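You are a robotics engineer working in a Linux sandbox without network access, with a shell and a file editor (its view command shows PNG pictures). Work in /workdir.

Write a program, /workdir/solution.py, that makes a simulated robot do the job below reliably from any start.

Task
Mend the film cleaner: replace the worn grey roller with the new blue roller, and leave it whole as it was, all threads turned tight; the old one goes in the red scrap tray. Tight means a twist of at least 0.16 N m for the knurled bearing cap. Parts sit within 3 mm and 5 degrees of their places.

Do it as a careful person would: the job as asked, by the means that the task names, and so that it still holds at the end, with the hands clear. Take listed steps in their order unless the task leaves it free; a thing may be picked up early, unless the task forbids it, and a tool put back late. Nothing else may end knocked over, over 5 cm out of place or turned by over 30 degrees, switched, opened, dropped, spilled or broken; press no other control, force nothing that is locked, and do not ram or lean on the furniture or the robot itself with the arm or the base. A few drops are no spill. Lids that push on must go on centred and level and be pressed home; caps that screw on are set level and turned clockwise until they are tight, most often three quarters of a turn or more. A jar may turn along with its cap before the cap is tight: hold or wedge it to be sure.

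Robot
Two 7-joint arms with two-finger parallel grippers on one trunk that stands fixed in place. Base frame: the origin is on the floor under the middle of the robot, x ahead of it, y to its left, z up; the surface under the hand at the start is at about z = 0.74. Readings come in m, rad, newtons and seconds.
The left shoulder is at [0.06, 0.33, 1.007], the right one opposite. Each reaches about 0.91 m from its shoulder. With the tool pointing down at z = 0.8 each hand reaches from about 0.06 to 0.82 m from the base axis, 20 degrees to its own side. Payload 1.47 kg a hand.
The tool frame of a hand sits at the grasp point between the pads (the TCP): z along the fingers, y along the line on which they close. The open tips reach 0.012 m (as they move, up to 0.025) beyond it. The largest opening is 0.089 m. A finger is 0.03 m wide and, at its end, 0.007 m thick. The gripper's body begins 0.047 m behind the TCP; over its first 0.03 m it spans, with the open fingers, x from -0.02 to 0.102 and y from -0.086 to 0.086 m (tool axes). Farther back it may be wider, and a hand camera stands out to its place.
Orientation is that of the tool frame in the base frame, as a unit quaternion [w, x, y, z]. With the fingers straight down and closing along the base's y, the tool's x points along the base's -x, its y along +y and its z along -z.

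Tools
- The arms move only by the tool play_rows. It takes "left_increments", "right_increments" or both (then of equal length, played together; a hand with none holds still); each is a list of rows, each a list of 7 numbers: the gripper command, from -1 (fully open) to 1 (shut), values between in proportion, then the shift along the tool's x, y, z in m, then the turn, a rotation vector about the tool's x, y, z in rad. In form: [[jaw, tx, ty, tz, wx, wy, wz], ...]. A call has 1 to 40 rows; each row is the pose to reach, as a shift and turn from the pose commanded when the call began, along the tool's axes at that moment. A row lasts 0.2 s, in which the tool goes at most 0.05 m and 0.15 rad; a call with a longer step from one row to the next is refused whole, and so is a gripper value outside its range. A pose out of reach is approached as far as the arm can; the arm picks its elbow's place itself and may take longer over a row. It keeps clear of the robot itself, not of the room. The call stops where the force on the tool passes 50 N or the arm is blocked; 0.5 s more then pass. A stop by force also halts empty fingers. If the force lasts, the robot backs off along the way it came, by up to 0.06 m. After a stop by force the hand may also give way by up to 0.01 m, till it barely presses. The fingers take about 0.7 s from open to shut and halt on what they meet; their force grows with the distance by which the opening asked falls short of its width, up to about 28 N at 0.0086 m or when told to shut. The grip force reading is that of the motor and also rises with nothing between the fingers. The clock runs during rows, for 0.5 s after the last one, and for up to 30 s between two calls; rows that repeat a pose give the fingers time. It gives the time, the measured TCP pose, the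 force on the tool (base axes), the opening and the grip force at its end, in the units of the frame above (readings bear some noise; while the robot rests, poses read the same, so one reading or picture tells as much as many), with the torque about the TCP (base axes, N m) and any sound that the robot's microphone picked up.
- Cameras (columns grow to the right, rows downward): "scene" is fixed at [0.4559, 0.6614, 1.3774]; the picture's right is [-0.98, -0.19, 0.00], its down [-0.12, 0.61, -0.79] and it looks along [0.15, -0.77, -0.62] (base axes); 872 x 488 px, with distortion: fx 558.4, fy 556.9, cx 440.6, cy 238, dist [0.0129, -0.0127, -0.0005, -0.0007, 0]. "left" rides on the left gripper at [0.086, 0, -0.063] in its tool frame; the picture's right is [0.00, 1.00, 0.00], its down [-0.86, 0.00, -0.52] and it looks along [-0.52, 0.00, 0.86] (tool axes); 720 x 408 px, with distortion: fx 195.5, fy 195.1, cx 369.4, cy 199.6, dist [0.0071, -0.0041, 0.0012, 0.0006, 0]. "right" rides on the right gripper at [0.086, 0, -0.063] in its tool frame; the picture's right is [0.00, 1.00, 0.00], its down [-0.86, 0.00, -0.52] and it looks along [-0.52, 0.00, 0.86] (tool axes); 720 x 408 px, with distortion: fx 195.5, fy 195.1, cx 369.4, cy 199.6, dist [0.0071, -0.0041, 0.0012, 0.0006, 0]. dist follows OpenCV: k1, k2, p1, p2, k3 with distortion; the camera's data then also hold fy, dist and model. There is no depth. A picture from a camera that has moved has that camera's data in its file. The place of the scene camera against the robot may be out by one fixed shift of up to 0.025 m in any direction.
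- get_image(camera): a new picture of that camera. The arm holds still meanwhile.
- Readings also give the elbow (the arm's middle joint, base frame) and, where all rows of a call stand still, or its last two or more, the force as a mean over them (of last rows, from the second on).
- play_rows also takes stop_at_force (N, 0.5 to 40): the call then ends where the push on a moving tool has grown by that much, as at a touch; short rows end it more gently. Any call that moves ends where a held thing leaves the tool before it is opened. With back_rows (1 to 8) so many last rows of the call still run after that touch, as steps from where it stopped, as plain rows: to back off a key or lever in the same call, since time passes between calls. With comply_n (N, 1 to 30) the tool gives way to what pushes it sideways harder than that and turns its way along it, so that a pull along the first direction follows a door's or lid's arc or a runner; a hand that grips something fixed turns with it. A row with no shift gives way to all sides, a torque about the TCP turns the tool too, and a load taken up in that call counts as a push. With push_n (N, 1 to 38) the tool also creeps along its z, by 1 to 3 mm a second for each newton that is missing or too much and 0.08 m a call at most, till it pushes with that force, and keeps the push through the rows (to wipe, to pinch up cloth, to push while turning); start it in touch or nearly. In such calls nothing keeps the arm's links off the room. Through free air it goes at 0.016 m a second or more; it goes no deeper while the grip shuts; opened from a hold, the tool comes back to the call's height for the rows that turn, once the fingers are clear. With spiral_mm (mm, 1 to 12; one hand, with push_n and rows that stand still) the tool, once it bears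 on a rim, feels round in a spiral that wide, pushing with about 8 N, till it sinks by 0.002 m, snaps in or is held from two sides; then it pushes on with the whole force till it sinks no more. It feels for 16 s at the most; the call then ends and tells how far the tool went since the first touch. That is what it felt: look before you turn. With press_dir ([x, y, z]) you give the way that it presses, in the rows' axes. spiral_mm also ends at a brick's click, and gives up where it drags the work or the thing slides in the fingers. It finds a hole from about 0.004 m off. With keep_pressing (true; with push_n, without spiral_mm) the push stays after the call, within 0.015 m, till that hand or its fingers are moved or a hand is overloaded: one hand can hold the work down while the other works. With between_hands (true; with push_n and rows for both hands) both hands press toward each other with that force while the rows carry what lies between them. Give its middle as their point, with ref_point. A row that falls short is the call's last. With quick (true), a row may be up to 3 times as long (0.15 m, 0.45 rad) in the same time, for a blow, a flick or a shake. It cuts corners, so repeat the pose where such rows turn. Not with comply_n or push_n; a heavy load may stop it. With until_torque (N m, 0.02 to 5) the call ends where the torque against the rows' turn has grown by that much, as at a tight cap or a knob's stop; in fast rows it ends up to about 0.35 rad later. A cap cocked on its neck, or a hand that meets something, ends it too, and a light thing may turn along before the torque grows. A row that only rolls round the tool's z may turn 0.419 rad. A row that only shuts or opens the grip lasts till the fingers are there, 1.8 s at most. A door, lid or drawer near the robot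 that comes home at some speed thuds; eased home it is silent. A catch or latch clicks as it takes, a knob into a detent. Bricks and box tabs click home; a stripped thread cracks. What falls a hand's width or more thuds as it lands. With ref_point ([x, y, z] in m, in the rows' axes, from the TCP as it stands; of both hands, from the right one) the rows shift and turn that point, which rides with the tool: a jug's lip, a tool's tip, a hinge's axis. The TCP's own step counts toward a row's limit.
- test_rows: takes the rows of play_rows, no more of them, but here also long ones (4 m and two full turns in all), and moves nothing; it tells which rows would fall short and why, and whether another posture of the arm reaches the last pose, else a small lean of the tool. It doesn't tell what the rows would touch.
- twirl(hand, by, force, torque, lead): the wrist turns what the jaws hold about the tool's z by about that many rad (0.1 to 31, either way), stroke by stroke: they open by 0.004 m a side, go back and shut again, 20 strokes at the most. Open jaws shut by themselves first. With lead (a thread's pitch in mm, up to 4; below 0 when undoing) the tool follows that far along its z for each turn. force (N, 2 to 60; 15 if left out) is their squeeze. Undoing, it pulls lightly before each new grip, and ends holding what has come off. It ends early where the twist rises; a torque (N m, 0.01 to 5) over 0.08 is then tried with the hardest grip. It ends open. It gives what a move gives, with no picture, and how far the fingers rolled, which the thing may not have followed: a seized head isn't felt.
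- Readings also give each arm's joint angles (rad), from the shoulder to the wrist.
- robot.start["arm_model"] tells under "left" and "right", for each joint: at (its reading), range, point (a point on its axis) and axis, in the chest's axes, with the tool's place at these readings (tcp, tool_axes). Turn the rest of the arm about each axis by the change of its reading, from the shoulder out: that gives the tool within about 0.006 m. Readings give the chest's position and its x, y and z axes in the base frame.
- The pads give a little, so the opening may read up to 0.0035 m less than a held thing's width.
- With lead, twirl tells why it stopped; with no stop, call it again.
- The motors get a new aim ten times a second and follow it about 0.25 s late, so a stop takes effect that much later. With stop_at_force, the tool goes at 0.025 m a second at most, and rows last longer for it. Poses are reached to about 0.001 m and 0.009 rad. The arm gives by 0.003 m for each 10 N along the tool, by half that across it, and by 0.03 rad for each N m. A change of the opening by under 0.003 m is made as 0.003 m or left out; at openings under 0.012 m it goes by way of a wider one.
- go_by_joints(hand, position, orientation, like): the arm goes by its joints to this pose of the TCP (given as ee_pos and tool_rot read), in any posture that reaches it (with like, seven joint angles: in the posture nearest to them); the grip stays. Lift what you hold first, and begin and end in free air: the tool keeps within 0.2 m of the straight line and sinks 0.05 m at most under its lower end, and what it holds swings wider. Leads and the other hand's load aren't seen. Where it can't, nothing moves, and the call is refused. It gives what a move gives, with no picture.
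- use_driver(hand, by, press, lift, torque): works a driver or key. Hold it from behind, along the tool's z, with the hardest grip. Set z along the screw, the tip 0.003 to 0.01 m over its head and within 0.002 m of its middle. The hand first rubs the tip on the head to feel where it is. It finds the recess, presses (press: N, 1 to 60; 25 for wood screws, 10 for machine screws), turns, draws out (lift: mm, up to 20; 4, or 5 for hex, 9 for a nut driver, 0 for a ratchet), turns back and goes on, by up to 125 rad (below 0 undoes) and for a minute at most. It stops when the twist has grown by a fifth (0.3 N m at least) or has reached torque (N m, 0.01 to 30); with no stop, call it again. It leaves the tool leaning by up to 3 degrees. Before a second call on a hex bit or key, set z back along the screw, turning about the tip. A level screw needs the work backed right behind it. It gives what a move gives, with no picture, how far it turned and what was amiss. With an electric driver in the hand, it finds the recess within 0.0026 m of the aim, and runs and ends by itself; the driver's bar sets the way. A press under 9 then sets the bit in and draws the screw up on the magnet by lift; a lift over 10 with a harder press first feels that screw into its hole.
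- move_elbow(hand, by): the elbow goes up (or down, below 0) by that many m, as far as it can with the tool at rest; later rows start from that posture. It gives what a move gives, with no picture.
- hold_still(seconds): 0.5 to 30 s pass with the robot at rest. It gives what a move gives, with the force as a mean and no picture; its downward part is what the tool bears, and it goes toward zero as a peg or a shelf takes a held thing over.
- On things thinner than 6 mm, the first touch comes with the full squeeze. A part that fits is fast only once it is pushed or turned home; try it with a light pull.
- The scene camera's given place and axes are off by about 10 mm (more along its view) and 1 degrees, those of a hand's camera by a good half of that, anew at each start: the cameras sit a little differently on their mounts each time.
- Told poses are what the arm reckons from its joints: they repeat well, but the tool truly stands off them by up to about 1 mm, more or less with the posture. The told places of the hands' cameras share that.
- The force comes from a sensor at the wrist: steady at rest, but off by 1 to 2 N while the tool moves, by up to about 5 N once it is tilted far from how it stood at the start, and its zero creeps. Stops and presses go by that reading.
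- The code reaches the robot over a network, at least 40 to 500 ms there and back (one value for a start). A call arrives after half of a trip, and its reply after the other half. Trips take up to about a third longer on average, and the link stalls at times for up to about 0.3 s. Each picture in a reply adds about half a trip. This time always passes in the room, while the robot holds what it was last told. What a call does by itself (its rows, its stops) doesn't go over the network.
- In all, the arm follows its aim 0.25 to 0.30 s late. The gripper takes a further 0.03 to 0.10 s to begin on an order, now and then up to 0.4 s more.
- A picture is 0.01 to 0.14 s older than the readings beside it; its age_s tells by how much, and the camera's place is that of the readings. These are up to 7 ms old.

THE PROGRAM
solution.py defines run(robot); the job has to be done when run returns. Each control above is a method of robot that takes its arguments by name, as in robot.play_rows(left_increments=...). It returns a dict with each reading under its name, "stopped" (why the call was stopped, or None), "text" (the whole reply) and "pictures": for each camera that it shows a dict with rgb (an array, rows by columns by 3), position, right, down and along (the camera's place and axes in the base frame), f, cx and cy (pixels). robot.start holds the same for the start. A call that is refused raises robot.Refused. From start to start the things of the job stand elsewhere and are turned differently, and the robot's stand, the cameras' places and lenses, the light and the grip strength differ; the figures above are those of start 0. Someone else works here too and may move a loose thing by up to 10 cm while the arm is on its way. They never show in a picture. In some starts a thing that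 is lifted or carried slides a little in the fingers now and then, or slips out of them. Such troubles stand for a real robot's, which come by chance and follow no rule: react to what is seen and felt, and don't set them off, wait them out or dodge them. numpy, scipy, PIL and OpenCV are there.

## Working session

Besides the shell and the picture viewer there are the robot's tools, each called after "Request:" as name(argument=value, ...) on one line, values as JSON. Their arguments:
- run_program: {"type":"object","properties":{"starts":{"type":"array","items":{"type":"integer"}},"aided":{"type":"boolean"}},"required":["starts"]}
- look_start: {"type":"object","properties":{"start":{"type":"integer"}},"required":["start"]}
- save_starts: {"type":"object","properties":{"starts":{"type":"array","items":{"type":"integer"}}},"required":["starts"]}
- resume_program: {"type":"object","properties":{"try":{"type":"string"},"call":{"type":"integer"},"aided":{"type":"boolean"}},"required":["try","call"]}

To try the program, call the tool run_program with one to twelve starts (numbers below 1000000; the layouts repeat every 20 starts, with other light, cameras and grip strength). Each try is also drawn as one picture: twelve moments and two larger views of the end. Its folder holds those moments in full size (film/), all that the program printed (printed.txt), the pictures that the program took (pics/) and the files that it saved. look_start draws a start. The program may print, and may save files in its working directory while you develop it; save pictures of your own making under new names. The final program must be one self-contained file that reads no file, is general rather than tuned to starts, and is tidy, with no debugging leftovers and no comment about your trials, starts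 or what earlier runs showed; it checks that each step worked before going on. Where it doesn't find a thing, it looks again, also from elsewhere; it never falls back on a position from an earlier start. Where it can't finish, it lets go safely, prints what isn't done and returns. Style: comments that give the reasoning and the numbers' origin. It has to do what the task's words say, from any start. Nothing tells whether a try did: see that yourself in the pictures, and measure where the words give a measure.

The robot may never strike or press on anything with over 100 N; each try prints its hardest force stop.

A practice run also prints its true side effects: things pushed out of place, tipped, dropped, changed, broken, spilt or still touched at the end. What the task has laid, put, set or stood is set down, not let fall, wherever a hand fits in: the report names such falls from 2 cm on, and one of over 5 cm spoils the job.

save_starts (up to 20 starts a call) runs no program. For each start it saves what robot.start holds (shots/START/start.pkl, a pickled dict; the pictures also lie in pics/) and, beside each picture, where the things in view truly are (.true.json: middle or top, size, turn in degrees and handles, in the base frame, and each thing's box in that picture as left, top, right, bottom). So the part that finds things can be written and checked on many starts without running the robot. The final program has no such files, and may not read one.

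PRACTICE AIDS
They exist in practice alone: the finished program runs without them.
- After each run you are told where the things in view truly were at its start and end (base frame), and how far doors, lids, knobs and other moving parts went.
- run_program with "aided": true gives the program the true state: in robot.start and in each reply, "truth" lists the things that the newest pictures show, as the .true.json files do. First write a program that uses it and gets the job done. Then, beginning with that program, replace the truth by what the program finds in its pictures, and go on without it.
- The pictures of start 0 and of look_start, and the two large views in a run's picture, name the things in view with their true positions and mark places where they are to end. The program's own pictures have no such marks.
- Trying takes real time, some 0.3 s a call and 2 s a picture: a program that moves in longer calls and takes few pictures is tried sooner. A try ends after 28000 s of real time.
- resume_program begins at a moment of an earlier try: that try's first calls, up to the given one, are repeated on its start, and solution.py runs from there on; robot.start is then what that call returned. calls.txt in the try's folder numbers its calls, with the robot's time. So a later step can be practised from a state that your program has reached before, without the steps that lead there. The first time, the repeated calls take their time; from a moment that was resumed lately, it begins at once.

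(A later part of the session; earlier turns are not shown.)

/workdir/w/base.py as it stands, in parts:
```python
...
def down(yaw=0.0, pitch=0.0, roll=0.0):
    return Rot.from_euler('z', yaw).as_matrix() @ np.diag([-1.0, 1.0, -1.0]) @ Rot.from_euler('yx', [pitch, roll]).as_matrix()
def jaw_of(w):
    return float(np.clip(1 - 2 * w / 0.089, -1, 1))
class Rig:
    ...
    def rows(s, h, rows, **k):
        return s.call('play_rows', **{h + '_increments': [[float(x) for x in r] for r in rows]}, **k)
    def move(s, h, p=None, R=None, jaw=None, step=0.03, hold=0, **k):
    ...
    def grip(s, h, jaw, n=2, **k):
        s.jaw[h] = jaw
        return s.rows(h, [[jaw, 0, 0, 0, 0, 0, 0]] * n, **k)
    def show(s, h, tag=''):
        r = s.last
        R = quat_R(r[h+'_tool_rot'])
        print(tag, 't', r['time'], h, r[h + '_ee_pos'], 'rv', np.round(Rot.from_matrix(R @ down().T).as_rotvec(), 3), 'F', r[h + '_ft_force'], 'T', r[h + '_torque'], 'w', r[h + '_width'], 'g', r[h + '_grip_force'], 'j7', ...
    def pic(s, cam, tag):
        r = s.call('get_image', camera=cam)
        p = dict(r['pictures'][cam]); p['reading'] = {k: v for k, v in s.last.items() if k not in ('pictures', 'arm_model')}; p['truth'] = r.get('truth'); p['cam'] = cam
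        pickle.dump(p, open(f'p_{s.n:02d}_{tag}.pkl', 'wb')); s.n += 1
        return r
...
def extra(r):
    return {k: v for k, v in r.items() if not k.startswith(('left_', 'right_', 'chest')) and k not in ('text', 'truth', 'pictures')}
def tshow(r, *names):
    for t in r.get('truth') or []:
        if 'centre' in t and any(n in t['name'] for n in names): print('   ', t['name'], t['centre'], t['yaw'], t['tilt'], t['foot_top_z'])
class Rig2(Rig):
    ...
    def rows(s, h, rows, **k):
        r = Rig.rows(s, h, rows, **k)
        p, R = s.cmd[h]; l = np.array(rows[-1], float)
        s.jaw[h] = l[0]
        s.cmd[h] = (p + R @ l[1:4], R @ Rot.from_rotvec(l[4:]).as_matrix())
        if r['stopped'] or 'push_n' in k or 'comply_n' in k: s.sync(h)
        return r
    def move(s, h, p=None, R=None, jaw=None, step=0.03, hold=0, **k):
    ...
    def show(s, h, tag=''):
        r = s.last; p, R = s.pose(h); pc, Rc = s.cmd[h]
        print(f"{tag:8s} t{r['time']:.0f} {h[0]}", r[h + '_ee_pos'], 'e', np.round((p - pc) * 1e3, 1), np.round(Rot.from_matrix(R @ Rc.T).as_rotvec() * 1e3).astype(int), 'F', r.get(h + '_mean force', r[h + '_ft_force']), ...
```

```bash
cd /workdir; head -60 runs/004_start0/printed.txt
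```

```text
above    t2 l [0.5793, 0.0902, 0.8932] e [-0.7  0.2 -0.8] [4 4 2] F [-0.8, -0.8, -0.4] T [0.12, -0.12, -0.01] w 0.06 g 0.1 j7 -2.812 
above    t4 l [0.5793, 0.0905, 0.8536] e [-0.7  0.5 -0.4] [ 1  6 -3] F [0.4, 0.1, -0.1] T [-0.01, 0.06, 0.0] w 0.06 g 0.1 j7 -2.698 
at       t5 l [0.5794, 0.0901, 0.8119] e [-0.6  0.1 -0.1] [ 3  5 -3] F [0.14, -0.04, -0.22] T [-0.03, 0.04, 0.0] w 0.06 g 0.0 j7 -2.738 
still    t7 l [0.5794, 0.0901, 0.812] e [-0.6  0.1  0. ] [ 3  5 -3] F [0.24, 0.2, 0.06] T [-0.02, 0.03, 0.0] w 0.06 g 0.1 j7 -2.738 
shut     t8 l [0.5793, 0.0903, 0.813] e [-0.7  0.3  1. ] [ 1  4 -3] F [-0.42, 0.13, 1.9] T [0.0, 0.05, -0.01] w 0.034 g 27.5 j7 -2.737 
turned   t11 l [0.5815, 0.0906, 0.8138] e [ 1.5  0.6 -0.7] [-1 -4  5] F [5.68, -0.65, -2.99] T [-0.05, -0.25, -0.03] w 0.034 g 27.9 j7 0.161 
back     t14 l [0.5793, 0.0897, 0.8128] e [-0.7 -0.3  0. ] [ 0  0 -7] F [0.0, 0.1, -0.3] T [-0.03, 0.0, 0.0] w 0.046 g 0.1 j7 -2.745 
shut     t16 l [0.5793, 0.0901, 0.8129] e [-0.7  0.1  0.1] [ 0  0 -3] F [-0.11, 0.3, -0.15] T [-0.03, -0.02, -0.01] w 0.034 g 27.9 j7 -2.744 
turned   t19 l [0.5817, 0.0905, 0.8139] e [ 1.7  0.5 -1.3] [-1 -4  3] F [5.88, -0.5, -4.08] T [-0.01, -0.18, -0.03] w 0.034 g 27.9 j7 0.159 
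back     t22 l [0.5799, 0.0896, 0.8137] e [-0.1 -0.4  0.2] [ 0  0 -7] F [-0.1, -0.1, -0.3] T [0.0, -0.01, -0.01] w 0.0456 g 0.0 j7 -2.745 
shut     t23 l [0.5796, 0.0901, 0.8137] e [-0.4  0.1  0.2] [ 0  2 -1] F [-0.17, 0.37, -0.09] T [0.0, 0.02, -0.02] w 0.034 g 28.1 j7 -2.74 
turned   t26 l [0.5813, 0.0906, 0.8147] e [ 1.3  0.6 -1.3] [-1 -4  3] F [5.64, -0.25, -4.32] T [0.01, -0.21, -0.03] w 0.034 g 28.1 j7 0.159 
back     t30 l [0.5795, 0.0898, 0.8142] e [-0.5 -0.2 -0. ] [ 0  0 -5] F [0.0, -0.3, 0.2] T [0.03, 0.0, 0.0] w 0.0456 g 0.1 j7 -2.738 
shut     t31 l [0.5793, 0.0901, 0.8143] e [-0.7  0.1  0.1] [ 0  0 -1] F [-0.14, 0.42, 0.12] T [0.03, 0.05, 0.01] w 0.0336 g 27.6 j7 -2.735 
turned   t34 l [0.5814, 0.0905, 0.8151] e [ 1.4  0.5 -1.6] [-1 -4  5] F [5.99, -0.19, -4.49] T [0.06, -0.21, -0.04] w 0.0336 g 28.0 j7 0.166 
back     t37 l [0.5797, 0.0899, 0.8147] e [-0.3 -0.1 -0.3] [ 0  0 -9] F [-0.1, 0.1, -0.1] T [-0.01, -0.01, 0.0] w 0.0456 g 0.1 j7 -2.747 
shut     t39 l [0.5797, 0.0904, 0.8147] e [-0.3  0.4 -0.3] [ 0  0 -1] F [-0.19, 0.23, -0.09] T [0.01, -0.02, 0.01] w 0.0336 g 28.3 j7 -2.74 
turned   t42 l [0.5811, 0.0906, 0.8156] e [ 1.1  0.6 -1.9] [ 1 -4  7] F [7.0, -0.64, -5.55] T [0.07, -0.2, -0.02] w 0.0336 g 27.9 j7 0.161 
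back     t45 l [0.5796, 0.0898, 0.8155] e [-0.4 -0.2 -0.2] [ 4 -1 -3] F [0.1, 0.2, 0.1] T [-0.03, 0.02, 0.0] w 0.0456 g 0.0 j7 -2.742 
shut     t46 l [0.5797, 0.09, 0.8157] e [-0.3  0.  -0. ] [ 4 -1 -1] F [-0.08, 0.12, 0.07] T [0.01, 0.01, 0.0] w 0.0336 g 28.2 j7 -2.742 
turned   t49 l [0.5808, 0.0905, 0.8188] e [0.8 0.5 0.6] [-2 -2  7] F [2.61, -0.01, -0.75] T [0.0, -0.12, 0.0] w 0.0336 g 27.8 j7 0.162 
lift     t51 l [0.5794, 0.09, 0.8383] e [-0.6  0.   0.1] [-2  2  1] F [0.0, -0.2, -0.5] T [0.02, 0.02, -0.01] w 0.0336 g 27.6 j7 0.173 
over     t52 l [0.4492, 0.0505, 0.8382] e [-0.8  0.5 -0. ] [-2  2  1] F [0.1, -0.1, -0.5] T [0.01, 0.03, 0.0] w 0.0336 g 27.6 j7 0.276 
low      t53 l [0.4496, 0.0504, 0.7795] e [-0.4  0.4 -0.5] [-2  2  1] F [0.3, -0.2, -0.5] T [0.01, 0.05, -0.01] w 0.0336 g 27.9 j7 0.218 
touch    t55 l [0.4492, 0.0501, 0.7737] e [0. 0. 0.] [0 0 0] F [0.3, 0.2, 0.1] T [-0.04, 0.02, -0.01] w 0.0336 g 27.8 j7 0.215 stopped in row 5 (left hand): the force on the tool changed by as much as was asked; the commanded pose now lies on the row's line, as far along as the tool got
still    t57 l [0.4492, 0.0501, 0.7737] e [0. 0. 0.] [0 0 0] F [0.27, 0.09, -0.15] T [-0.02, 0.03, -0.01] w 0.0336 g 27.3 j7 0.215 
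open     t58 l [0.4492, 0.0502, 0.7737] e [0.  0.1 0. ] [0 0 0] F [0.2, 0.15, -0.23] T [-0.04, 0.06, -0.01] w 0.0547 g 0.0 j7 0.215 
up       t59 l [0.4501, 0.0503, 0.8502] e [0.1 0.3 0.2] [-2  0  0] F [-0.1, -0.3, -0.1] T [0.03, -0.01, -0.01] w 0.0547 g 0.0 j7 0.29 
    knurled bearing cap [0.448, 0.05, 0.755] -88.0 0 [0.74, 0.77]
    knurled bearing cap [0.58, -0.12, 0.794] -90.0 0 [0.779, 0.809]
away     t63 l [0.4204, 0.2992, 0.9504] e [ 0.4 -0.8  0.4] [ 0  0 -1] F [0.1, 0.2, -0.1] T [-0.03, 0.03, -0.02] w 0.0547 g 0.0 j7 -1.812 
[2.365, 0.494, -2.367, 2.423, 0.379, 1.119, -1.812]
above    t66 r [0.5805, -0.1202, 0.8942] e [ 0.5 -0.2  0.2] [-2 -1 -3] F [0.0, 0.2, 0.5] T [-0.03, -0.03, -0.01] w 0.06 g 0.2 j7 -1.388 
above    t70 r [0.5799, -0.1195, 0.8533] e [-0.1  0.5 -0.7] [-2  2  1] F [-0.4, -0.1, 0.4] T [0.02, -0.06, 0.0] w 0.06 g 0.0 j7 0.152 
at       t71 r [0.5795, -0.1204, 0.8119] e [-0.5 -0.4 -0.1] [-2  2  3] F [0.14, 0.02, -0.05] T [-0.01, -0.04, 0.0] w 0.06 g 0.1 j7 0.124 
still    t72 r [0.5795, -0.1204, 0.812] e [-0.5 -0.4  0. ] [-2  2  3] F [-0.15, 0.06, 0.17] T [0.02, -0.03, 0.0] w 0.06 g 0.0 j7 0.124 
shut     t74 r [0.5795, -0.1197, 0.8125] e [-0.5  0.3  0.5] [0 2 3] F [-0.57, 0.22, 1.93] T [-0.04, 0.01, 0.0] w 0.034 g 28.2 j7 0.122 
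turned   t77 r [0.5802, -0.1201, 0.8135] e [ 0.2 -0.1 -1. ] [ 0 -2 -1] F [1.29, 0.0, -1.6] T [0.0, -0.02, 0.01] w 0.034 g 27.6 j7 -2.754 
lift     t78 r [0.5802, -0.1201, 0.8135] e [0. 0. 0.] [0 0 0] F [-0.3, -0.5, -0.7] T [0.01, 0.03, 0.01] w 0.034 g 27.9 j7 -2.752 stopped in row 1 (right hand): the force on the tool changed by as much as was asked; the commanded pose now lies on the row's line, as far along as the tool got
over     t79 r [0.5752, -0.1184, 0.8134] e [0. 0. 0.] [0 0 0] F [-2.2, 2.0, -1.2] T [-0.13, -0.1, -0.02] w 0.0348 g 27.6 j7 -2.717 stopped in row 3 (right hand): the force on the tool passed its limit at 55 N (the readings are from after the stop); the commanded pose is now the measured one
low      t80 r [0.4957, -0.0944, 0.7927] e [0. 0. 0.] [0 0 0] F [-0.1, 0.1, 0.0] T [-0.03, 0.0, 0.0] w 0.0 g 22.8 j7 -2.599 stopped in row 4 (right hand): the held thing left the tool; the commanded pose is now the measured one
touch    t86 r [0.4504, -0.08, 0.7647] e [ 0.4 -0.  -0.3] [-2  2  0] F [0.0, -0.2, 1.0] T [-0.02, 0.04, 0.02] w 0.0 g 22.9 j7 -2.536 
still    t88 r [0.4505, -0.08, 0.7647] e [ 0.5 -0.  -0.3] [-2  2  0] F [-0.33, 0.07, 0.92] T [-0.03, 0.01, 0.01] w 0.0 g 22.3 j7 -2.536 
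open     t89 r [0.4499, -0.0795, 0.7646] e [-0.1  0.5 -0.4] [0 2 2] F [0.04, 0.18, 0.47] T [-0.01, -0.01, 0.01] w 0.0547 g 0.0 j7 -2.536 
up       t91 r [0.4497, -0.0807, 0.8495] e [-0.3 -0.7 -0.5] [2 0 0] F [-0.1, 0.2, 0.0] T [-0.02, -0.01, 0.0] w 0.0547 g 0.1 j7 -2.363 
    knurled bearing cap [0.448, 0.05, 0.755] -88.0 0 [0.74, 0.77]
    knurled bearing cap [0.58, -0.12, 0.795] 130.0 0 [0.78, 0.81]
away     t93 r [0.4193, -0.3004, 0.9502] e [-0.7 -0.4  0.2] [ 0 -3  1] F [0.0, 0.1, 0.5] T [-0.03, 0.0, 0.01] w 0.0547 g 0.0 j7 -1.168 
[0.935, -0.499, -0.768, 2.428, -0.38, 1.115, -1.168]
above    t96 r [0.5804, -0.0155, 0.8527] e [ 0.4 -0.5 -0.3] [0 0 0] F [-0.3, -0.1, 0.3] T [0.01, -0.05, 0.01] w 0.0547 g 0.1 j7 -1.279 
at       t98 r [0.5804, -0.0154, 0.7854] e [ 0.4 -0.4  0.4] [ 1 -1  1] F [0.2, -0.2, 0.2] T [0.03, 0.01, 0.0] w 0.0547 g 0.1 j7 -1.325 
shut     t99 r [0.5799, -0.0155, 0.7849] e [-0.1 -0.5 -0.1] [ 1 -1  1] F [-0.16, -0.02, 0.16] T [0.03, -0.01, 0.02] w 0.0315 g 27.6 j7 -1.325 
up2      t100 r [0.5797, -0.0154, 0.7861] e [-0.3 -0.4 -0.9] [0 0 1] F [0.05, 0.04, -2.44] T [0.01, -0.02, 0.0] w 0.0315 g 28.3 j7 -1.325 
[1, 0]   t102 r [0.5802, -0.0151, 0.7863] e [-0.8 -0.1 -0.7] [0 0 1] F [-2.03, -0.33, -1.86] T [-0.03, 0.0, -0.01] w 0.0315 g 27.8 j7 -1.323 
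[-1, 0]  t103 r [0.5794, -0.0154, 0.7866] e [ 0.4 -0.4 -0.4] [ 1 -1  1] F [0.11, -0.04, -2.57] T [-0.01, -0.01, 0.0] w 0.0315 g 28.1 j7 -1.323 
[2, 0]   t105 r [0.5803, -0.0149, 0.7849] e [-1.7  0.1 -2.1] [1 4 3] F [-3.09, -0.53, -2.0] T [0.07, 0.01, 0.0] w 0.0315 g 28.2 j7 -1.323 
[-2, 0]  t106 r [0.5796, -0.0154, 0.7866] e [ 1.6 -0.4 -0.4] [ 1 -4  3] F [2.1, 0.2, -2.76] T [0.05, -0.06, 0.01] w 0.0315 g 27.9 j7 -1.323 
[0, 2]   t107 r [0.5799, -0.0138, 0.7855] e [-0.1 -0.8 -1.5] [0 0 3] F [-0.26, -1.59, -2.46] T [0.0, 0.0, 0.04] w 0.0315 g 28.0 j7 -1.319 
[0, 4]   t109 r [0.58, -0.0138, 0.7855] e [ 0.  -2.8 -1.5] [-1  1  3] F [-2.61, -4.78, -1.23] T [0.0, 0.01, 0.11] w 0.0315 g 27.7 j7 -1.319 
[0, 5]   t110 r [0.58, -0.0138, 0.7855] e [ 0.  -3.8 -1.5] [-1  1  3] F [-3.02, -6.05, -0.93] T [0.05, 0.05, 0.13] w 0.0315 g 27.6 j7 -1.319 
```

```bash
cd /workdir; sed -n 20,32p runs/004_start0/calls.txt; cat > w/e4.py <<'E'
def run(robot):
    t0 = time.time()
    g = Rig2(robot, True); h = 'left'
    c = np.array([0.5805, 0.0903, 0])
    spot = np.array([0.4485, 0.0502, 0])
    g.move(h, spot + [0, 0, 0.82], down(0.1)); 
    g.move(h, spot + [0, 0, 0.773], hold=1); g.grip(h, 1, 2); g.show(h, 'shut')
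    r = g.move(h, spot + [0, 0, 0.835]); tshow(r, 'cap')
    r = g.move(h, c + [0, 0, 0.83], hold=1); g.show(h, 'over'); tshow(r, 'cap')
    tshow(g.pic(h, 'over'), 'cap')
    for d in ([4, 0], [2, 0], [1, 0], [-2, 0], [0, 4], [0, 2], [0, -2], [0, 0]):
        o = c + [d[0] / 1e3, d[1] / 1e3, 0]
        g.move(h, o + [0, 0, 0.826])
        g.move(h, o + [0, 0, 0.812], step=0.001, stop_at_force=4); g.last['stopped'] = None; g.show(h, str(d))
    op = jaw_of(0.046)
    for k in range(7):
        r = g.rows(h, [[1, 0, 0, 0, 0, 0, 0]] * 2 + [[op, 0, 0, 0, 0, 0, 0]] * 2 + [[op, 0, 0, 0, 0, 0, -1.5 * np.pi * i / 12] for i in range(1, 13)]); g.show(h, 'back')
        g.grip(h, 1, 2); g.show(h, 'shut')
        if k == 0: tshow(g.pic(h, 'on'), 'cap')
        r = g.rows(h, [[1, 0, 0, 0.001 * (k == 0) + 0.0011 * i / 12, 0, 0, 1.5 * np.pi * i / 12] for i in list(range(1, 13)) + [12, 12]], until_torque=0.12); g.show(h, 'turned'); print(extra(r))
        tshow(g.pic(h, 'on'), 'cap')
        if r['stopped']: break
    for k in range(14):
        r = g.rows(h, [[1, 0, 0, 0, 0, 0, 0.06]] * 3); g.show(h, 'tight'); print(extra(r))
    tshow(g.pic(h, 'on'), 'cap')
    print(time.time() - t0)
E
cat w/base.py w/e4.py > solution.py
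```

```text
20 46.3 s play_rows
21 49.3 s play_rows
22 50.7 s play_rows
23 52.5 s play_rows
24 53.4 s play_rows
25 55.1 s play_rows
26 56.6 s hold_still
27 57.8 s play_rows
28 59.0 s play_rows
29 59.1 s get_image
30 62.7 s play_rows
31 66.1 s play_rows
32 69.5 s play_rows
```

Request:
resume_program(try="004_start0", call=28, aided=true)

```text
start 0: the program ran to its end; ended at 148 s after 55 calls; force stops 0; side effects: fc cap0 is still touched; picture: runs/005_start0/film.png
truly, at the start (base frame, m): new blue roller middle [0.609, 0.217, 0.764], turned -33.0 degrees; knurled bearing cap middle [0.58, 0.09, 0.794], turned -90.0 degrees; knurled bearing cap middle [0.58, -0.12, 0.794], turned -90.0 degrees; worn grey roller middle [0.58, -0.015, 0.773], turned -90.0 degrees; red scrap tray top [0.61, -0.27, 0.744], turned 180.0 degrees; red scrap tray middle [0.61, -0.27, 0.754], turned 180.0 degrees; roller rest middle [0.609, 0.218, 0.753], turned -33.0 degrees
truly, at the end (base frame, m): new blue roller middle [0.609, 0.217, 0.764], turned -33.0 degrees; knurled bearing cap middle [0.58, 0.09, 0.794], turned -88.0 degrees; knurled bearing cap middle [0.58, -0.12, 0.794], turned -90.0 degrees; worn grey roller middle [0.58, -0.015, 0.773], turned -90.0 degrees; red scrap tray top [0.61, -0.27, 0.744], turned 180.0 degrees; roller rest middle [0.609, 0.218, 0.753], turned -33.0 degrees; leaflet middle [0.869, 0.04, 0.873], turned -98.0 degrees; red scrap tray middle [0.61, -0.27, 0.754], turned 180.0 degrees
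0.1] [ 1 -6 29] F [0.29, 0.04, 0.08] T [-0.02, 0.01, 0.58] w 0.0344 g 27.8 j7 -1.703 
{'stopped': None, 'time': 137.2, "left joints allow a turn about the tool's z of": [1.396, -4.712]}
tight    t138 l [0.5803, 0.09, 0.811] e [-0.1  0.3 -0.1] [ 1 -3 23] F [0.18, -0.24, -0.05] T [0.03, 0.04, 0.48] w 0.0348 g 27.9 j7 -1.77 
{'stopped': None, 'time': 138.4, "left joints allow a turn about the tool's z of": [1.222, -4.712]}
tight    t140 l [0.5803, 0.0901, 0.811] e [-0.1  0.4 -0.1] [-1 -4 18] F [-0.03, 0.04, 0.03] T [-0.03, -0.01, 0.43] w 0.0348 g 27.8 j7 -1.833 
{'stopped': None, 'time': 139.6, "left joints allow a turn about the tool's z of": [1.222, -4.887]}
tight    t141 l [0.5802, 0.0903, 0.8112] e [-0.2  0.6  0.1] [ 0 -6 18] F [0.36, -0.05, 0.03] T [0.03, 0.02, 0.36] w 0.0348 g 27.6 j7 -1.894 
{'stopped': None, 'time': 140.8, "left joints allow a turn about the tool's z of": [2.443, -4.887]}
tight    t142 l [0.5803, 0.0897, 0.8109] e [-0.1  0.  -0.2] [ 1 -3 11] F [0.54, -0.26, 0.53] T [0.01, 0.12, 0.32] w 0.0344 g 28.1 j7 -1.957 
{'stopped': None, 'time': 142.0, "left joints allow a turn about the tool's z of": [1.047, -4.887]}
tight    t143 l [0.5803, 0.0898, 0.8109] e [-0.1  0.1 -0.2] [ 1 -3 17] F [-0.12, -0.15, 0.02] T [0.0, 0.06, 0.26] w 0.034 g 27.5 j7 -2.012 
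{'stopped': None, 'time': 143.2, "left joints allow a turn about the tool's z of": [1.047, -5.061]}
tight    t144 l [0.5804, 0.0901, 0.8109] e [ 0.   0.4 -0.2] [ 1 -3 25] F [0.73, 0.08, 0.18] T [0.0, 0.09, 0.58] w 0.0336 g 27.1 j7 -2.065 
{'stopped': None, 'time': 144.4, "left joints allow a turn about the tool's z of": [2.269, -5.061]}
tight    t146 l [0.5805, 0.0904, 0.8109] e [ 0.1  0.7 -0.2] [ 1 -3 30] F [0.61, 0.24, 0.1] T [0.04, 0.02, 0.76] w 0.034 g 27.1 j7 -2.119 
{'stopped': None, 'time': 145.6, "left joints allow a turn about the tool's z of": [0.873, -5.061]}
tight    t147 l [0.5801, 0.0895, 0.8109] e [-0.3 -0.2 -0.2] [ 1  0 20] F [-0.65, -0.17, 0.26] T [0.01, 0.06, 0.52] w 0.0344 g 28.3 j7 -2.185 
{'stopped': None, 'time': 146.8, "left joints allow a turn about the tool's z of": [0.873, -5.236]}
tight    t148 l [0.5803, 0.0901, 0.8108] e [-0.1  0.4 -0.3] [ 2 -4 23] F [0.28, 0.71, -0.18] T [0.0, 0.0, 0.55] w 0.0348 g 28.2 j7 -2.243 
{'stopped': None, 'time': 147.9, "left joints allow a turn about the tool's z of": [2.094, -5.236]}
    knurled bearing cap [0.58, 0.09, 0.794] -88.0 0 [0.779, 0.809]
    knurled bearing cap [0.58, -0.12, 0.794] -90.0 0 [0.779, 0.809]
109.34167456626892
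```

```bash
cd /workdir; grep -v -- '-0.12, 0.794' runs/005_start0/printed.txt | head -42
```

```text
shut     t68 l [0.448, 0.05, 0.7731] e [-0.5 -0.2  0.1] [ 4 -4 -4] F [0.09, 0.05, 0.09] T [-0.02, 0.01, 0.0] w 0.0348 g 28.5 j7 3.04 
    knurled bearing cap [0.448, 0.05, 0.817] -88.0 0 [0.802, 0.832]
over     t71 l [0.5804, 0.0894, 0.8304] e [-0.1 -0.9  0.4] [ 6 -4 -4] F [0.3, -0.1, -0.5] T [0.0, 0.04, -0.01] w 0.0348 g 28.4 j7 2.993 
    knurled bearing cap [0.58, 0.089, 0.812] -88.0 0 [0.797, 0.827]
    knurled bearing cap [0.58, 0.089, 0.812] -88.0 0 [0.797, 0.827]
[4, 0]   t74 l [0.5847, 0.0897, 0.8214] e [0. 0. 0.] [0 0 0] F [0.4, 0.1, 0.4] T [-0.02, 0.03, -0.01] w 0.0348 g 27.9 j7 2.993 
[2, 0]   t77 l [0.5822, 0.09, 0.8212] e [0. 0. 0.] [0 0 0] F [0.3, 0.2, 0.4] T [-0.01, 0.04, 0.0] w 0.0348 g 28.3 j7 2.991 
[1, 0]   t80 l [0.582, 0.0909, 0.8214] e [0. 0. 0.] [0 0 0] F [0.2, -0.1, 0.4] T [0.03, 0.01, 0.0] w 0.0348 g 27.9 j7 2.99 
[-2, 0]  t83 l [0.5783, 0.0898, 0.8212] e [0. 0. 0.] [0 0 0] F [0.5, 0.0, 0.5] T [-0.01, 0.05, 0.0] w 0.0348 g 27.9 j7 2.99 
[0, 4]   t86 l [0.5805, 0.0942, 0.8213] e [0. 0. 0.] [0 0 0] F [0.3, 0.3, 0.4] T [-0.03, 0.05, 0.0] w 0.0348 g 27.8 j7 2.983 
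[0, 2]   t89 l [0.5805, 0.0929, 0.8214] e [0. 0. 0.] [0 0 0] F [0.2, -0.2, 0.1] T [0.01, 0.03, 0.0] w 0.0348 g 27.8 j7 2.988 
[0, -2]  t92 l [0.5804, 0.0881, 0.8212] e [0. 0. 0.] [0 0 0] F [0.3, 0.0, 0.2] T [-0.01, 0.03, 0.0] w 0.0348 g 27.6 j7 2.998 
[0, 0]   t95 l [0.5801, 0.0899, 0.8163] e [0. 0. 0.] [0 0 0] F [-0.1, -0.2, 0.1] T [-0.02, 0.03, 0.0] w 0.0348 g 27.5 j7 2.993 
back     t98 l [0.5808, 0.0902, 0.8169] e [0.7 0.3 0.6] [  -3   -7 1671] F [0.2, -0.1, 0.0] T [0.0, 0.03, 0.0] w 0.0456 g 0.0 j7 3.061 
shut     t99 l [0.5798, 0.0899, 0.8169] e [-0.3  0.   0.6] [  -4   -5 1669] F [-0.2, -0.21, 0.31] T [0.0, 0.05, 0.0] w 0.0344 g 28.1 j7 3.061 
    knurled bearing cap [0.58, 0.09, 0.798] -88.0 0 [0.783, 0.813]
turned   t103 l [0.5804, 0.0894, 0.8157] e [ 0.3 -0.5  1.5] [  -2   -4 1667] F [-0.37, -0.09, 2.98] T [-0.08, 0.04, 0.03] w 0.0344 g 27.6 j7 -1.644 
{'stopped': None, 'time': 102.7, "left joints allow a turn about the tool's z of": [1.396, -4.712]}
    knurled bearing cap [0.58, 0.09, 0.797] 2.0 0 [0.782, 0.812]
back     t107 l [0.5802, 0.09, 0.8145] e [0.1 0.1 0.3] [  -1   -5 1675] F [0.2, 0.1, 0.0] T [-0.03, 0.04, 0.0] w 0.046 g 0.1 j7 3.065 
shut     t108 l [0.5801, 0.0898, 0.8144] e [-0.  -0.1  0.2] [  -1   -5 1673] F [0.27, -0.2, 0.13] T [-0.03, 0.03, 0.0] w 0.0344 g 27.7 j7 3.063 
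turned   t112 l [0.5804, 0.0898, 0.8132] e [ 0.3 -0.1  0.1] [  -2    0 1669] F [-0.16, -0.01, -0.04] T [-0.01, 0.03, -0.03] w 0.0344 g 28.2 j7 -1.644 
{'stopped': None, 'time': 112.4, "left joints allow a turn about the tool's z of": [1.396, -4.712]}
    knurled bearing cap [0.58, 0.09, 0.796] 92.0 0 [0.781, 0.811]
back     t117 l [0.5804, 0.0897, 0.813] e [ 0.3 -0.2 -0.1] [  -3   -7 1673] F [0.1, 0.0, -0.1] T [-0.02, 0.03, 0.01] w 0.046 g 0.0 j7 3.063 
shut     t118 l [0.5803, 0.0897, 0.813] e [ 0.2 -0.2 -0.1] [  -3   -7 1671] F [0.13, 0.08, 0.05] T [0.0, 0.02, 0.01] w 0.0344 g 27.3 j7 3.061 
turned   t122 l [0.5804, 0.0902, 0.812] e [ 0.3  0.3 -0. ] [  -2    0 1667] F [-0.02, 0.09, 0.12] T [-0.02, 0.06, -0.01] w 0.0344 g 27.7 j7 -1.648 
{'stopped': None, 'time': 122.1, "left joints allow a turn about the tool's z of": [1.396, -4.712]}
    knurled bearing cap [0.58, 0.09, 0.795] -179.0 0 [0.78, 0.81]
back     t126 l [0.5801, 0.0903, 0.8119] e [-0.   0.4 -0.1] [  -1   -5 1673] F [0.1, 0.2, -0.2] T [-0.04, 0.02, 0.01] w 0.046 g 0.1 j7 3.063 
shut     t128 l [0.5802, 0.09, 0.8122] e [0.1 0.1 0.2] [  -1   -5 1673] F [0.27, -0.02, -0.05] T [-0.03, 0.04, 0.01] w 0.0344 g 27.1 j7 3.063 
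turned   t131 l [0.5804, 0.0897, 0.8111] e [0. 0. 0.] [0 0 0] F [0.1, 0.5, 0.2] T [-0.02, 0.05, -0.22] w 0.034 g 27.4 j7 -1.429 stopped in row 13 (left hand): the torque grew by the amount asked; the commanded pose is now the measured one
{'stopped': 'stopped in row 13 (left hand): the torque grew by the amount asked; the commanded pose is now the measured one', 'time': 131.2, "left joints allow a turn about the tool's z of": [1.571, -4.363], 'stopped in row 13 (left hand)': 'the torque grew by the amount asked; the commanded pose is now the measured one'}
    knurled bearing cap [0.58, 0.09, 0.794] -79.0 0 [0.779, 0.809]
tight    t132 l [0.5804, 0.0897, 0.8111] e [0. 0. 0.] [-1 -2 14] F [0.55, -0.71, 0.42] T [-0.01, 0.0, 0.25] w 0.034 g 26.9 j7 -1.478 
{'stopped': None, 'time': 132.5, "left joints allow a turn about the tool's z of": [1.571, -4.538]}
tight    t134 l [0.5804, 0.0896, 0.8111] e [ 0.  -0.1  0. ] [ 1 -3 17] F [0.16, -0.22, -0.04] T [0.02, 0.01, 0.29] w 0.034 g 26.6 j7 -1.534 
{'stopped': None, 'time': 133.7, "left joints allow a turn about the tool's z of": [1.571, -4.538]}
tight    t135 l [0.5804, 0.0897, 0.8111] e [0. 0. 0.] [ 1 -3 21] F [-0.18, -0.54, -0.16] T [0.02, 0.03, 0.39] w 0.034 g 27.5 j7 -1.588 
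{'stopped': None, 'time': 134.9, "left joints allow a turn about the tool's z of": [1.396, -4.538]}
tight    t136 l [0.5803, 0.0899, 0.8111] e [-0.1  0.2  0. ] [ 1 -3 28] F [0.02, -0.31, 0.27] T [0.04, 0.04, 0.64] w 0.0344 g 28.0 j7 -1.641 
{'stopped': None, 'time': 136.1, "left joints allow a turn about the tool's z of": [1.396, -4.712]}
```

```bash
cd /workdir; cat > w/a1.py <<'E'
import numpy as np, pickle
from scipy.spatial.transform import Rotation as Rot
UP = np.array([0, 0, 1.0]); TAU = 2 * np.pi
FLIP = np.diag([-1.0, 1.0, -1.0])
def rv(w): return Rot.from_rotvec(w).as_matrix()
def unit(v): return np.asarray(v, float) / np.linalg.norm(v)
def at(p, z): return np.array([p[0], p[1], z])
def heading(v): return float(np.arctan2(v[1], v[0]))
def level(a): return np.array([np.cos(a), np.sin(a), 0.0])
def attitude(yaw, lean=(0, 0, 0)): return rv(np.array(lean, float)) @ rv(yaw * UP) @ FLIP
def split(R):
    ax = np.cross(-UP, R[:, 2]); s = np.linalg.norm(ax)
    lean = ax / s * np.arcsin(min(s, 1)) if s > 1e-9 else np.zeros(3)
    return heading(-(rv(lean).T @ R)[:, 0]), lean
LOG = []
class Hand:
    n = 0
    def __init__(s, robot, name):
        s.robot, s.name, s.reply = robot, name, robot.start
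        s.side = 1 if name == 'left' else -1
        s.shoulder = np.array(robot.start['chest position']) + robot.start['arm_model'][name]['point'][0]
        s.p, s.R = s.pose(); s.jaw = -1.0; s.held = None
    def read(s, k): return np.array(s.reply[s.name + '_' + k])
    def pose(s):
        q = s.read('tool_rot'); return s.read('ee_pos'), Rot.from_quat([*q[1:], q[0]]).as_matrix()
    def force(s): return s.read('mean force' if s.name + '_mean force' in s.reply else 'ft_force')
    def az(s, p): return heading(p - s.shoulder)
    def stretch(s, p, R):
        d = p - 0.247 * R[:, 2] - s.shoulder; a = d @ R[:, 2]
        return np.hypot(a, np.sqrt(d @ d - a * a) - 0.076)
    def play(s, rows, tag='', **k):
        s.reply = r = s.robot.play_rows(**{s.name + '_increments': [[float(x) for x in q] for q in rows]}, **k)
        l = np.array(rows[-1], float); s.jaw = l[0]
        s.p, s.R = s.p + s.R @ l[1:4], s.R @ rv(l[4:])
        p, R = s.pose()
        e = p - s.p; ew = Rot.from_matrix(R @ s.R.T).as_rotvec()
        if r['stopped'] or 'push_n' in k or np.linalg.norm(e) > 0.008 or np.linalg.norm(ew) > 0.06: s.p, s.R = p, R
        ih = ''
        if s.held:
            ts = [t for t in r['truth'] if s.held in t['name'] and 'centre' in t]
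            if ts:
                t = min(ts, key=lambda t: np.linalg.norm(t['centre'] - p))
                ih = f"IH {np.round(R.T @ (t['centre'] - p) * 1e3, 1)} dyaw {(t['yaw'] - np.degrees(split(R)[0]) + 90) % 180 - 90:.0f} tilt {t['tilt']} z {t['foot_top_z']}"
        ex = {a: b for a, b in r.items() if not a.startswith(('left', 'right', 'chest', 'stopped in')) and a not in ('text', 'truth', 'pictures', 'time', 'stopped')}
        print(f"{tag:7s} t{r['time']:.0f} {s.name[0]}", p, 'e', np.round(e * 1e3, 1), np.round(ew * 1e3).astype(int), 'F', s.force(), 'T', s.read('torque'), 'w', s.read('width'), 'j7', s.read('joint angles')[6], (r['stopped'] or '')[:90], ih, ex or '')
        return r
    def go(s, p, R=None, width=None, step=0.04, hold=0, tag='go', **k):
        R = s.R if R is None else R
        jaw = s.jaw if width is None else 1 - 2 * width / 0.089
        (y0, l0), (y1, l1) = split(s.R), split(R)
        y0 = s.az(s.p) + (y0 - s.az(s.p)) % TAU; y1 = s.az(p) + (y1 - s.az(p)) % TAU
        d = np.linalg.norm(p - s.p); dl = np.linalg.norm(l1 - l0)
        n = int(np.ceil(max(1, d / step, np.hypot(y1 - y0, dl) / (0.4 if d < 1e-4 and dl < 1e-4 else 0.135))))
        poses = [(s.p + (p - s.p) * f, attitude(y0 + (y1 - y0) * f, l0 + (l1 - l0) * f)) for f in np.arange(1, n + 1) / n]
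        per = min(36, max(1, int(3.0 / (1e-9 + abs(y1 - y0) / n))))
        for i in range(0, n, per):
            part = poses[i:i + per] + (poses[-1:] * hold if i + per >= n else [])
            r = s.play([[jaw, *(s.R.T @ (q - s.p)), *Rot.from_matrix(s.R.T @ Q).as_rotvec()] for q, Q in part], tag, **k)
            if r['stopped']: return False
        return True
    def grip(s, width=0.0, tag='grip'):
        s.play([[1 - 2 * width / 0.089, 0, 0, 0, 0, 0, 0]] * 2, tag); return float(s.read('width'))
    def look(s, tag):
        r = s.robot.get_image(camera=s.name)
        p = dict(r['pictures'][s.name]); p['reading'] = {k: v for k, v in s.reply.items() if k not in ('pictures', 'arm_model', 'text')}; p['truth'] = r.get('truth'); p['cam'] = s.name
        pickle.dump(p, open(f'p_{Hand.n:02d}_{s.name[0]}_{tag}.pkl', 'wb')); Hand.n += 1
        return r
    def rest(s):
        s.go(at(s.p, 0.88))
        p = np.array([0.36, 0.42 * s.side, 0.98])
        u = (split(s.R)[0] - s.az(s.p)) % TAU
        s.go(p, attitude(s.az(p) + u), tag='rest')
    def lean_for(s, p):
        for a in np.arange(0, 0.5, 0.02):
            lean = a * np.cross(-UP, level(s.az(p)))
            if s.stretch(p, attitude(0, lean)) < 0.63: break
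        return lean
    def best_yaw(s, p, yaw, near=np.pi):
        return min((yaw, yaw + np.pi), key=lambda y: abs((y - s.az(p)) % TAU - near))
def things(r, name): return [t for t in r['truth'] if name in t['name'] and 'centre' in t]
def where(r, name, near=None):
    ts = things(r, name)
    t = ts[0] if near is None else min(ts, key=lambda t: np.linalg.norm(t['centre'] - near))
    return np.array(t['centre']), np.radians(t['yaw']), t
U0, STROKE = 0.69, 4.9
OP = 1 - 2 * 0.046 / 0.089
def calib(h, top):
    az = h.az(top); out = level(az); tilt = np.cross(-UP, out)
    us = [0.7, np.pi, TAU - 0.7][::h.side]
    h.go(top + 0.12 * UP - 0.05 * out, attitude(az + us[0]), hold=1); h.look('c1')
    h.go(top + 0.03 * UP - 0.015 * out, attitude(az + us[0], 0.45 * tilt), hold=1); h.look('c2')
    h.go(top + 0.03 * UP, attitude(az + us[0]), hold=1); h.look('c3')
    h.go(top + 0.03 * UP, attitude(az + np.pi + h.side * 1.3), hold=1); h.look('c4')
    h.go(top + 0.03 * UP, attitude(az + np.pi - h.side * 0.5), hold=1); h.look('c5')
    h.go(top + 0.03 * UP - 0.08 * h.R[:, 0], hold=1); h.look('c6')
    h.go(top + 0.03 * UP)
def stroke(h, by, dz, **k):
    n = int(np.ceil(abs(by) / 0.41))
    return h.play([[1, 0, 0, dz * min(i, n) / n, 0, 0, by * min(i, n) / n] for i in range(1, n + 3)], 'stroke', **k)
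def back(h, p, yaw):
    d = h.R.T @ (p - h.p); az = h.az(p)
    by = -((yaw - az) % TAU - (split(h.R)[0] - az) % TAU); n = int(np.ceil(abs(by) / 0.41))
    h.play([[OP, 0, 0, 0, 0, 0, 0], [OP, *d, 0, 0, 0]] + [[OP, *d, 0, 0, by * i / n] for i in range(1, n + 1)] + [[OP, *d, 0, 0, by]] + [[1, *d, 0, 0, by]] * 2, 'back')
def unscrew(h, top):
    az = h.az(top); c = top.copy()
    h.go(top + 0.03 * UP, attitude(az + U0), width=0.055)
    h.go(top + 0.003 * UP, stop_at_force=8); h.grip(); h.held = 'cap'; h.look('capgrip')
    for k in range(8):
        p0, R0 = h.pose()
        stroke(h, -STROKE, -0.0015 * STROKE / TAU)
        p1, R1 = h.pose()
        c[:2] = np.linalg.solve([R0[:2, 1], R1[:2, 1]], [R0[:2, 1] @ p0[:2], R1[:2, 1] @ p1[:2]]); print('centre', c)
        if k >= 3 and h.go(at(h.p, top[2] + 0.003 + 0.016), step=0.005, stop_at_force=6, tag='pull'): return c
        back(h, at(c, top[2] + 0.003 + (k + 1) * 0.0015 * STROKE / TAU), az + U0)
def park(h, c, spot):
    h.go(h.p, attitude(h.az(spot) + 4.4))
    h.look('capheld')
    h.go(at(spot, h.p[2])); h.go(at(spot, 0.78)); h.look('caplow')
    h.go(at(spot, 0.768), step=0.003, stop_at_force=3, tag='touch'); h.grip(0.06); h.go(at(spot, 0.83), hold=1); h.held = None
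    h.look('parked')
def refit(h, c, spot):
    h.go(at(spot, 0.86), attitude(h.az(spot) + 4.4), width=0.07, hold=1)
    for i in range(3):
        q, _, t = where(h.look('findcap'), 'cap', at(spot, 0.755)); print(t)
        h.go(at(q, 0.805), hold=1)
        q2, _, t = where(h.look('nearcap'), 'cap', q)
        if np.linalg.norm(q2 - q) < 0.002: break
    if t['tilt'] > 10: return
    h.go(at(q, 0.773), stop_at_force=8, width=0.055); h.grip(); h.held = 'cap'; h.look('capgrip')
    h.go(at(q, 0.83)); h.go(at(c, 0.828), attitude(h.az(c) + U0 + STROKE), hold=1)
    q, _, t = where(h.look('capover'), 'cap', h.p); print(t)
    if h.read('width') < 0.02: return
    off = q - h.pose()[0]
    h.go(at(c - off, 0.805 - off[2]), hold=1)
    h.go(at(c - off, 0.795 - off[2]), step=0.002, stop_at_force=3, tag='seat')
    if h.pose()[0][2] + off[2] > 0.801:
        h.play([[1, 0, 0, 0, 0, 0, 0]] * 3, 'spiral', push_n=5, spiral_mm=4); print(h.reply['text'][-400:])
    h.look('seated')
    z = h.p[2] + 0.001; h.go(at(h.p, z))
    for k in range(7):
        r = stroke(h, STROKE, 0.0015 * STROKE / TAU, until_torque=0.1)
        if r['stopped']: break
        back(h, at(c, 0.812 + 0.0045 - (k + 1) * 0.0015 * STROKE / TAU), h.az(c) + U0 + STROKE)
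    for k in range(12):
        h.play([[1, 0, 0, 0, 0, 0, 0.06]] * 2, 'tight')
        if h.read('torque')[2] > 0.3: break
    h.grip(0.06); h.held = None; h.go(at(c, 0.84), hold=1); h.look('done')
def scrap(h, mid):
    tp, ty, t = where(h.robot.start, 'tray') if things(h.robot.start, 'tray') else where(h.reply, 'tray')
    lean = h.lean_for(at(mid, 0.83)); yaw = -np.pi / 2
    R = attitude(yaw, lean); d = 0.012 + 0.02 * np.linalg.norm(lean)
    h.go(mid - d * R[:, 2] + 0.05 * UP, R, width=0.052, hold=1); h.look('grey')
    h.go(mid - d * R[:, 2] + 0.02 * UP); h.go(mid - d * R[:, 2], stop_at_force=8); h.grip(); h.held = 'grey'; h.look('greygrip')
    h.go(h.p + 0.045 * UP, stop_at_force=12, tag='lift'); h.look('greyup')
    R2 = rv(-np.pi / 2 * UP) @ R
    h.go(at(tp, 0.818) - d * R2[:, 2], R2, hold=1)
    for i in range(3):
        tp2, ty, t = where(h.look('tray'), 'tray'); print(t)
        R2 = rv(((ty + np.pi / 2) % np.pi - np.pi) * UP) @ R
        h.go(at(tp2, 0.80) - d * R2[:, 2], R2, hold=1)
        if np.linalg.norm(tp2 - tp) < 0.003: break
        tp = tp2
    h.go(h.p - 0.03 * UP); h.go(h.p - 0.02 * UP, step=0.004, stop_at_force=4, tag='touch'); h.grip(0.046); h.go(h.p + 0.08 * UP, hold=1); h.held = None
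    h.look('scrapped')
def fit(h, mid):
    q, y, t = where(h.robot.start, 'blue')
    h.go(at(q, 0.88), attitude(h.best_yaw(q, y)), width=0.07, hold=1)
    for i in range(3):
        q, y, t = where(h.look('findblue'), 'blue'); print(t)
        h.go(at(q, 0.815), attitude(h.best_yaw(q, y)), hold=1)
        q2, _, t = where(h.look('nearblue'), 'blue')
        if np.linalg.norm(q2 - q) < 0.002: break
    h.go(q + 0.012 * UP, stop_at_force=8, width=0.052); h.grip(); h.held = 'blue'; h.look('bluegrip')
    h.go(at(q, 0.83), step=0.015, hold=1, tag='lift'); h.look('blueup')
    R = attitude(h.best_yaw(mid, np.pi / 2))
    h.go(at(mid, 0.83), R); h.go(at(mid, 0.814), hold=1)
    q, y, t = where(h.look('blueover'), 'blue'); print(t)
    if h.read('width') < 0.02: return
    off = q - h.pose()[0]
    h.go(at(mid - off, h.p[2]), hold=1)
    h.go(mid - off - 0.004 * UP, step=0.003, stop_at_force=6, tag='seat'); h.look('blueseated')
    h.grip(0.052); h.go(h.p + 0.05 * UP, hold=1); h.held = None; h.look('bluein')
def run(robot):
    L, R = Hand(robot, 'left'), Hand(robot, 'right')
    tops = sorted([np.array(t['centre']) + 0.015 * UP for t in things(robot.start, 'cap')], key=lambda c: -c[1])
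    cs, spots = {}, {}
    for h, top in zip((L, R), tops):
        calib(h, top)
        cs[h] = unscrew(h, top); spots[h] = top + [-0.13, -0.045 * h.side, 0]
        park(h, cs[h], spots[h])
        if h is L: h.rest()
    mid = at((tops[0] + tops[1]) / 2, 0.773)
    scrap(R, mid); R.rest()
    fit(L, mid)
    for h in (L, R):
        refit(h, cs[h], spots[h]); h.rest()
E
cp w/a1.py solution.py
```

```text
(no output)
```

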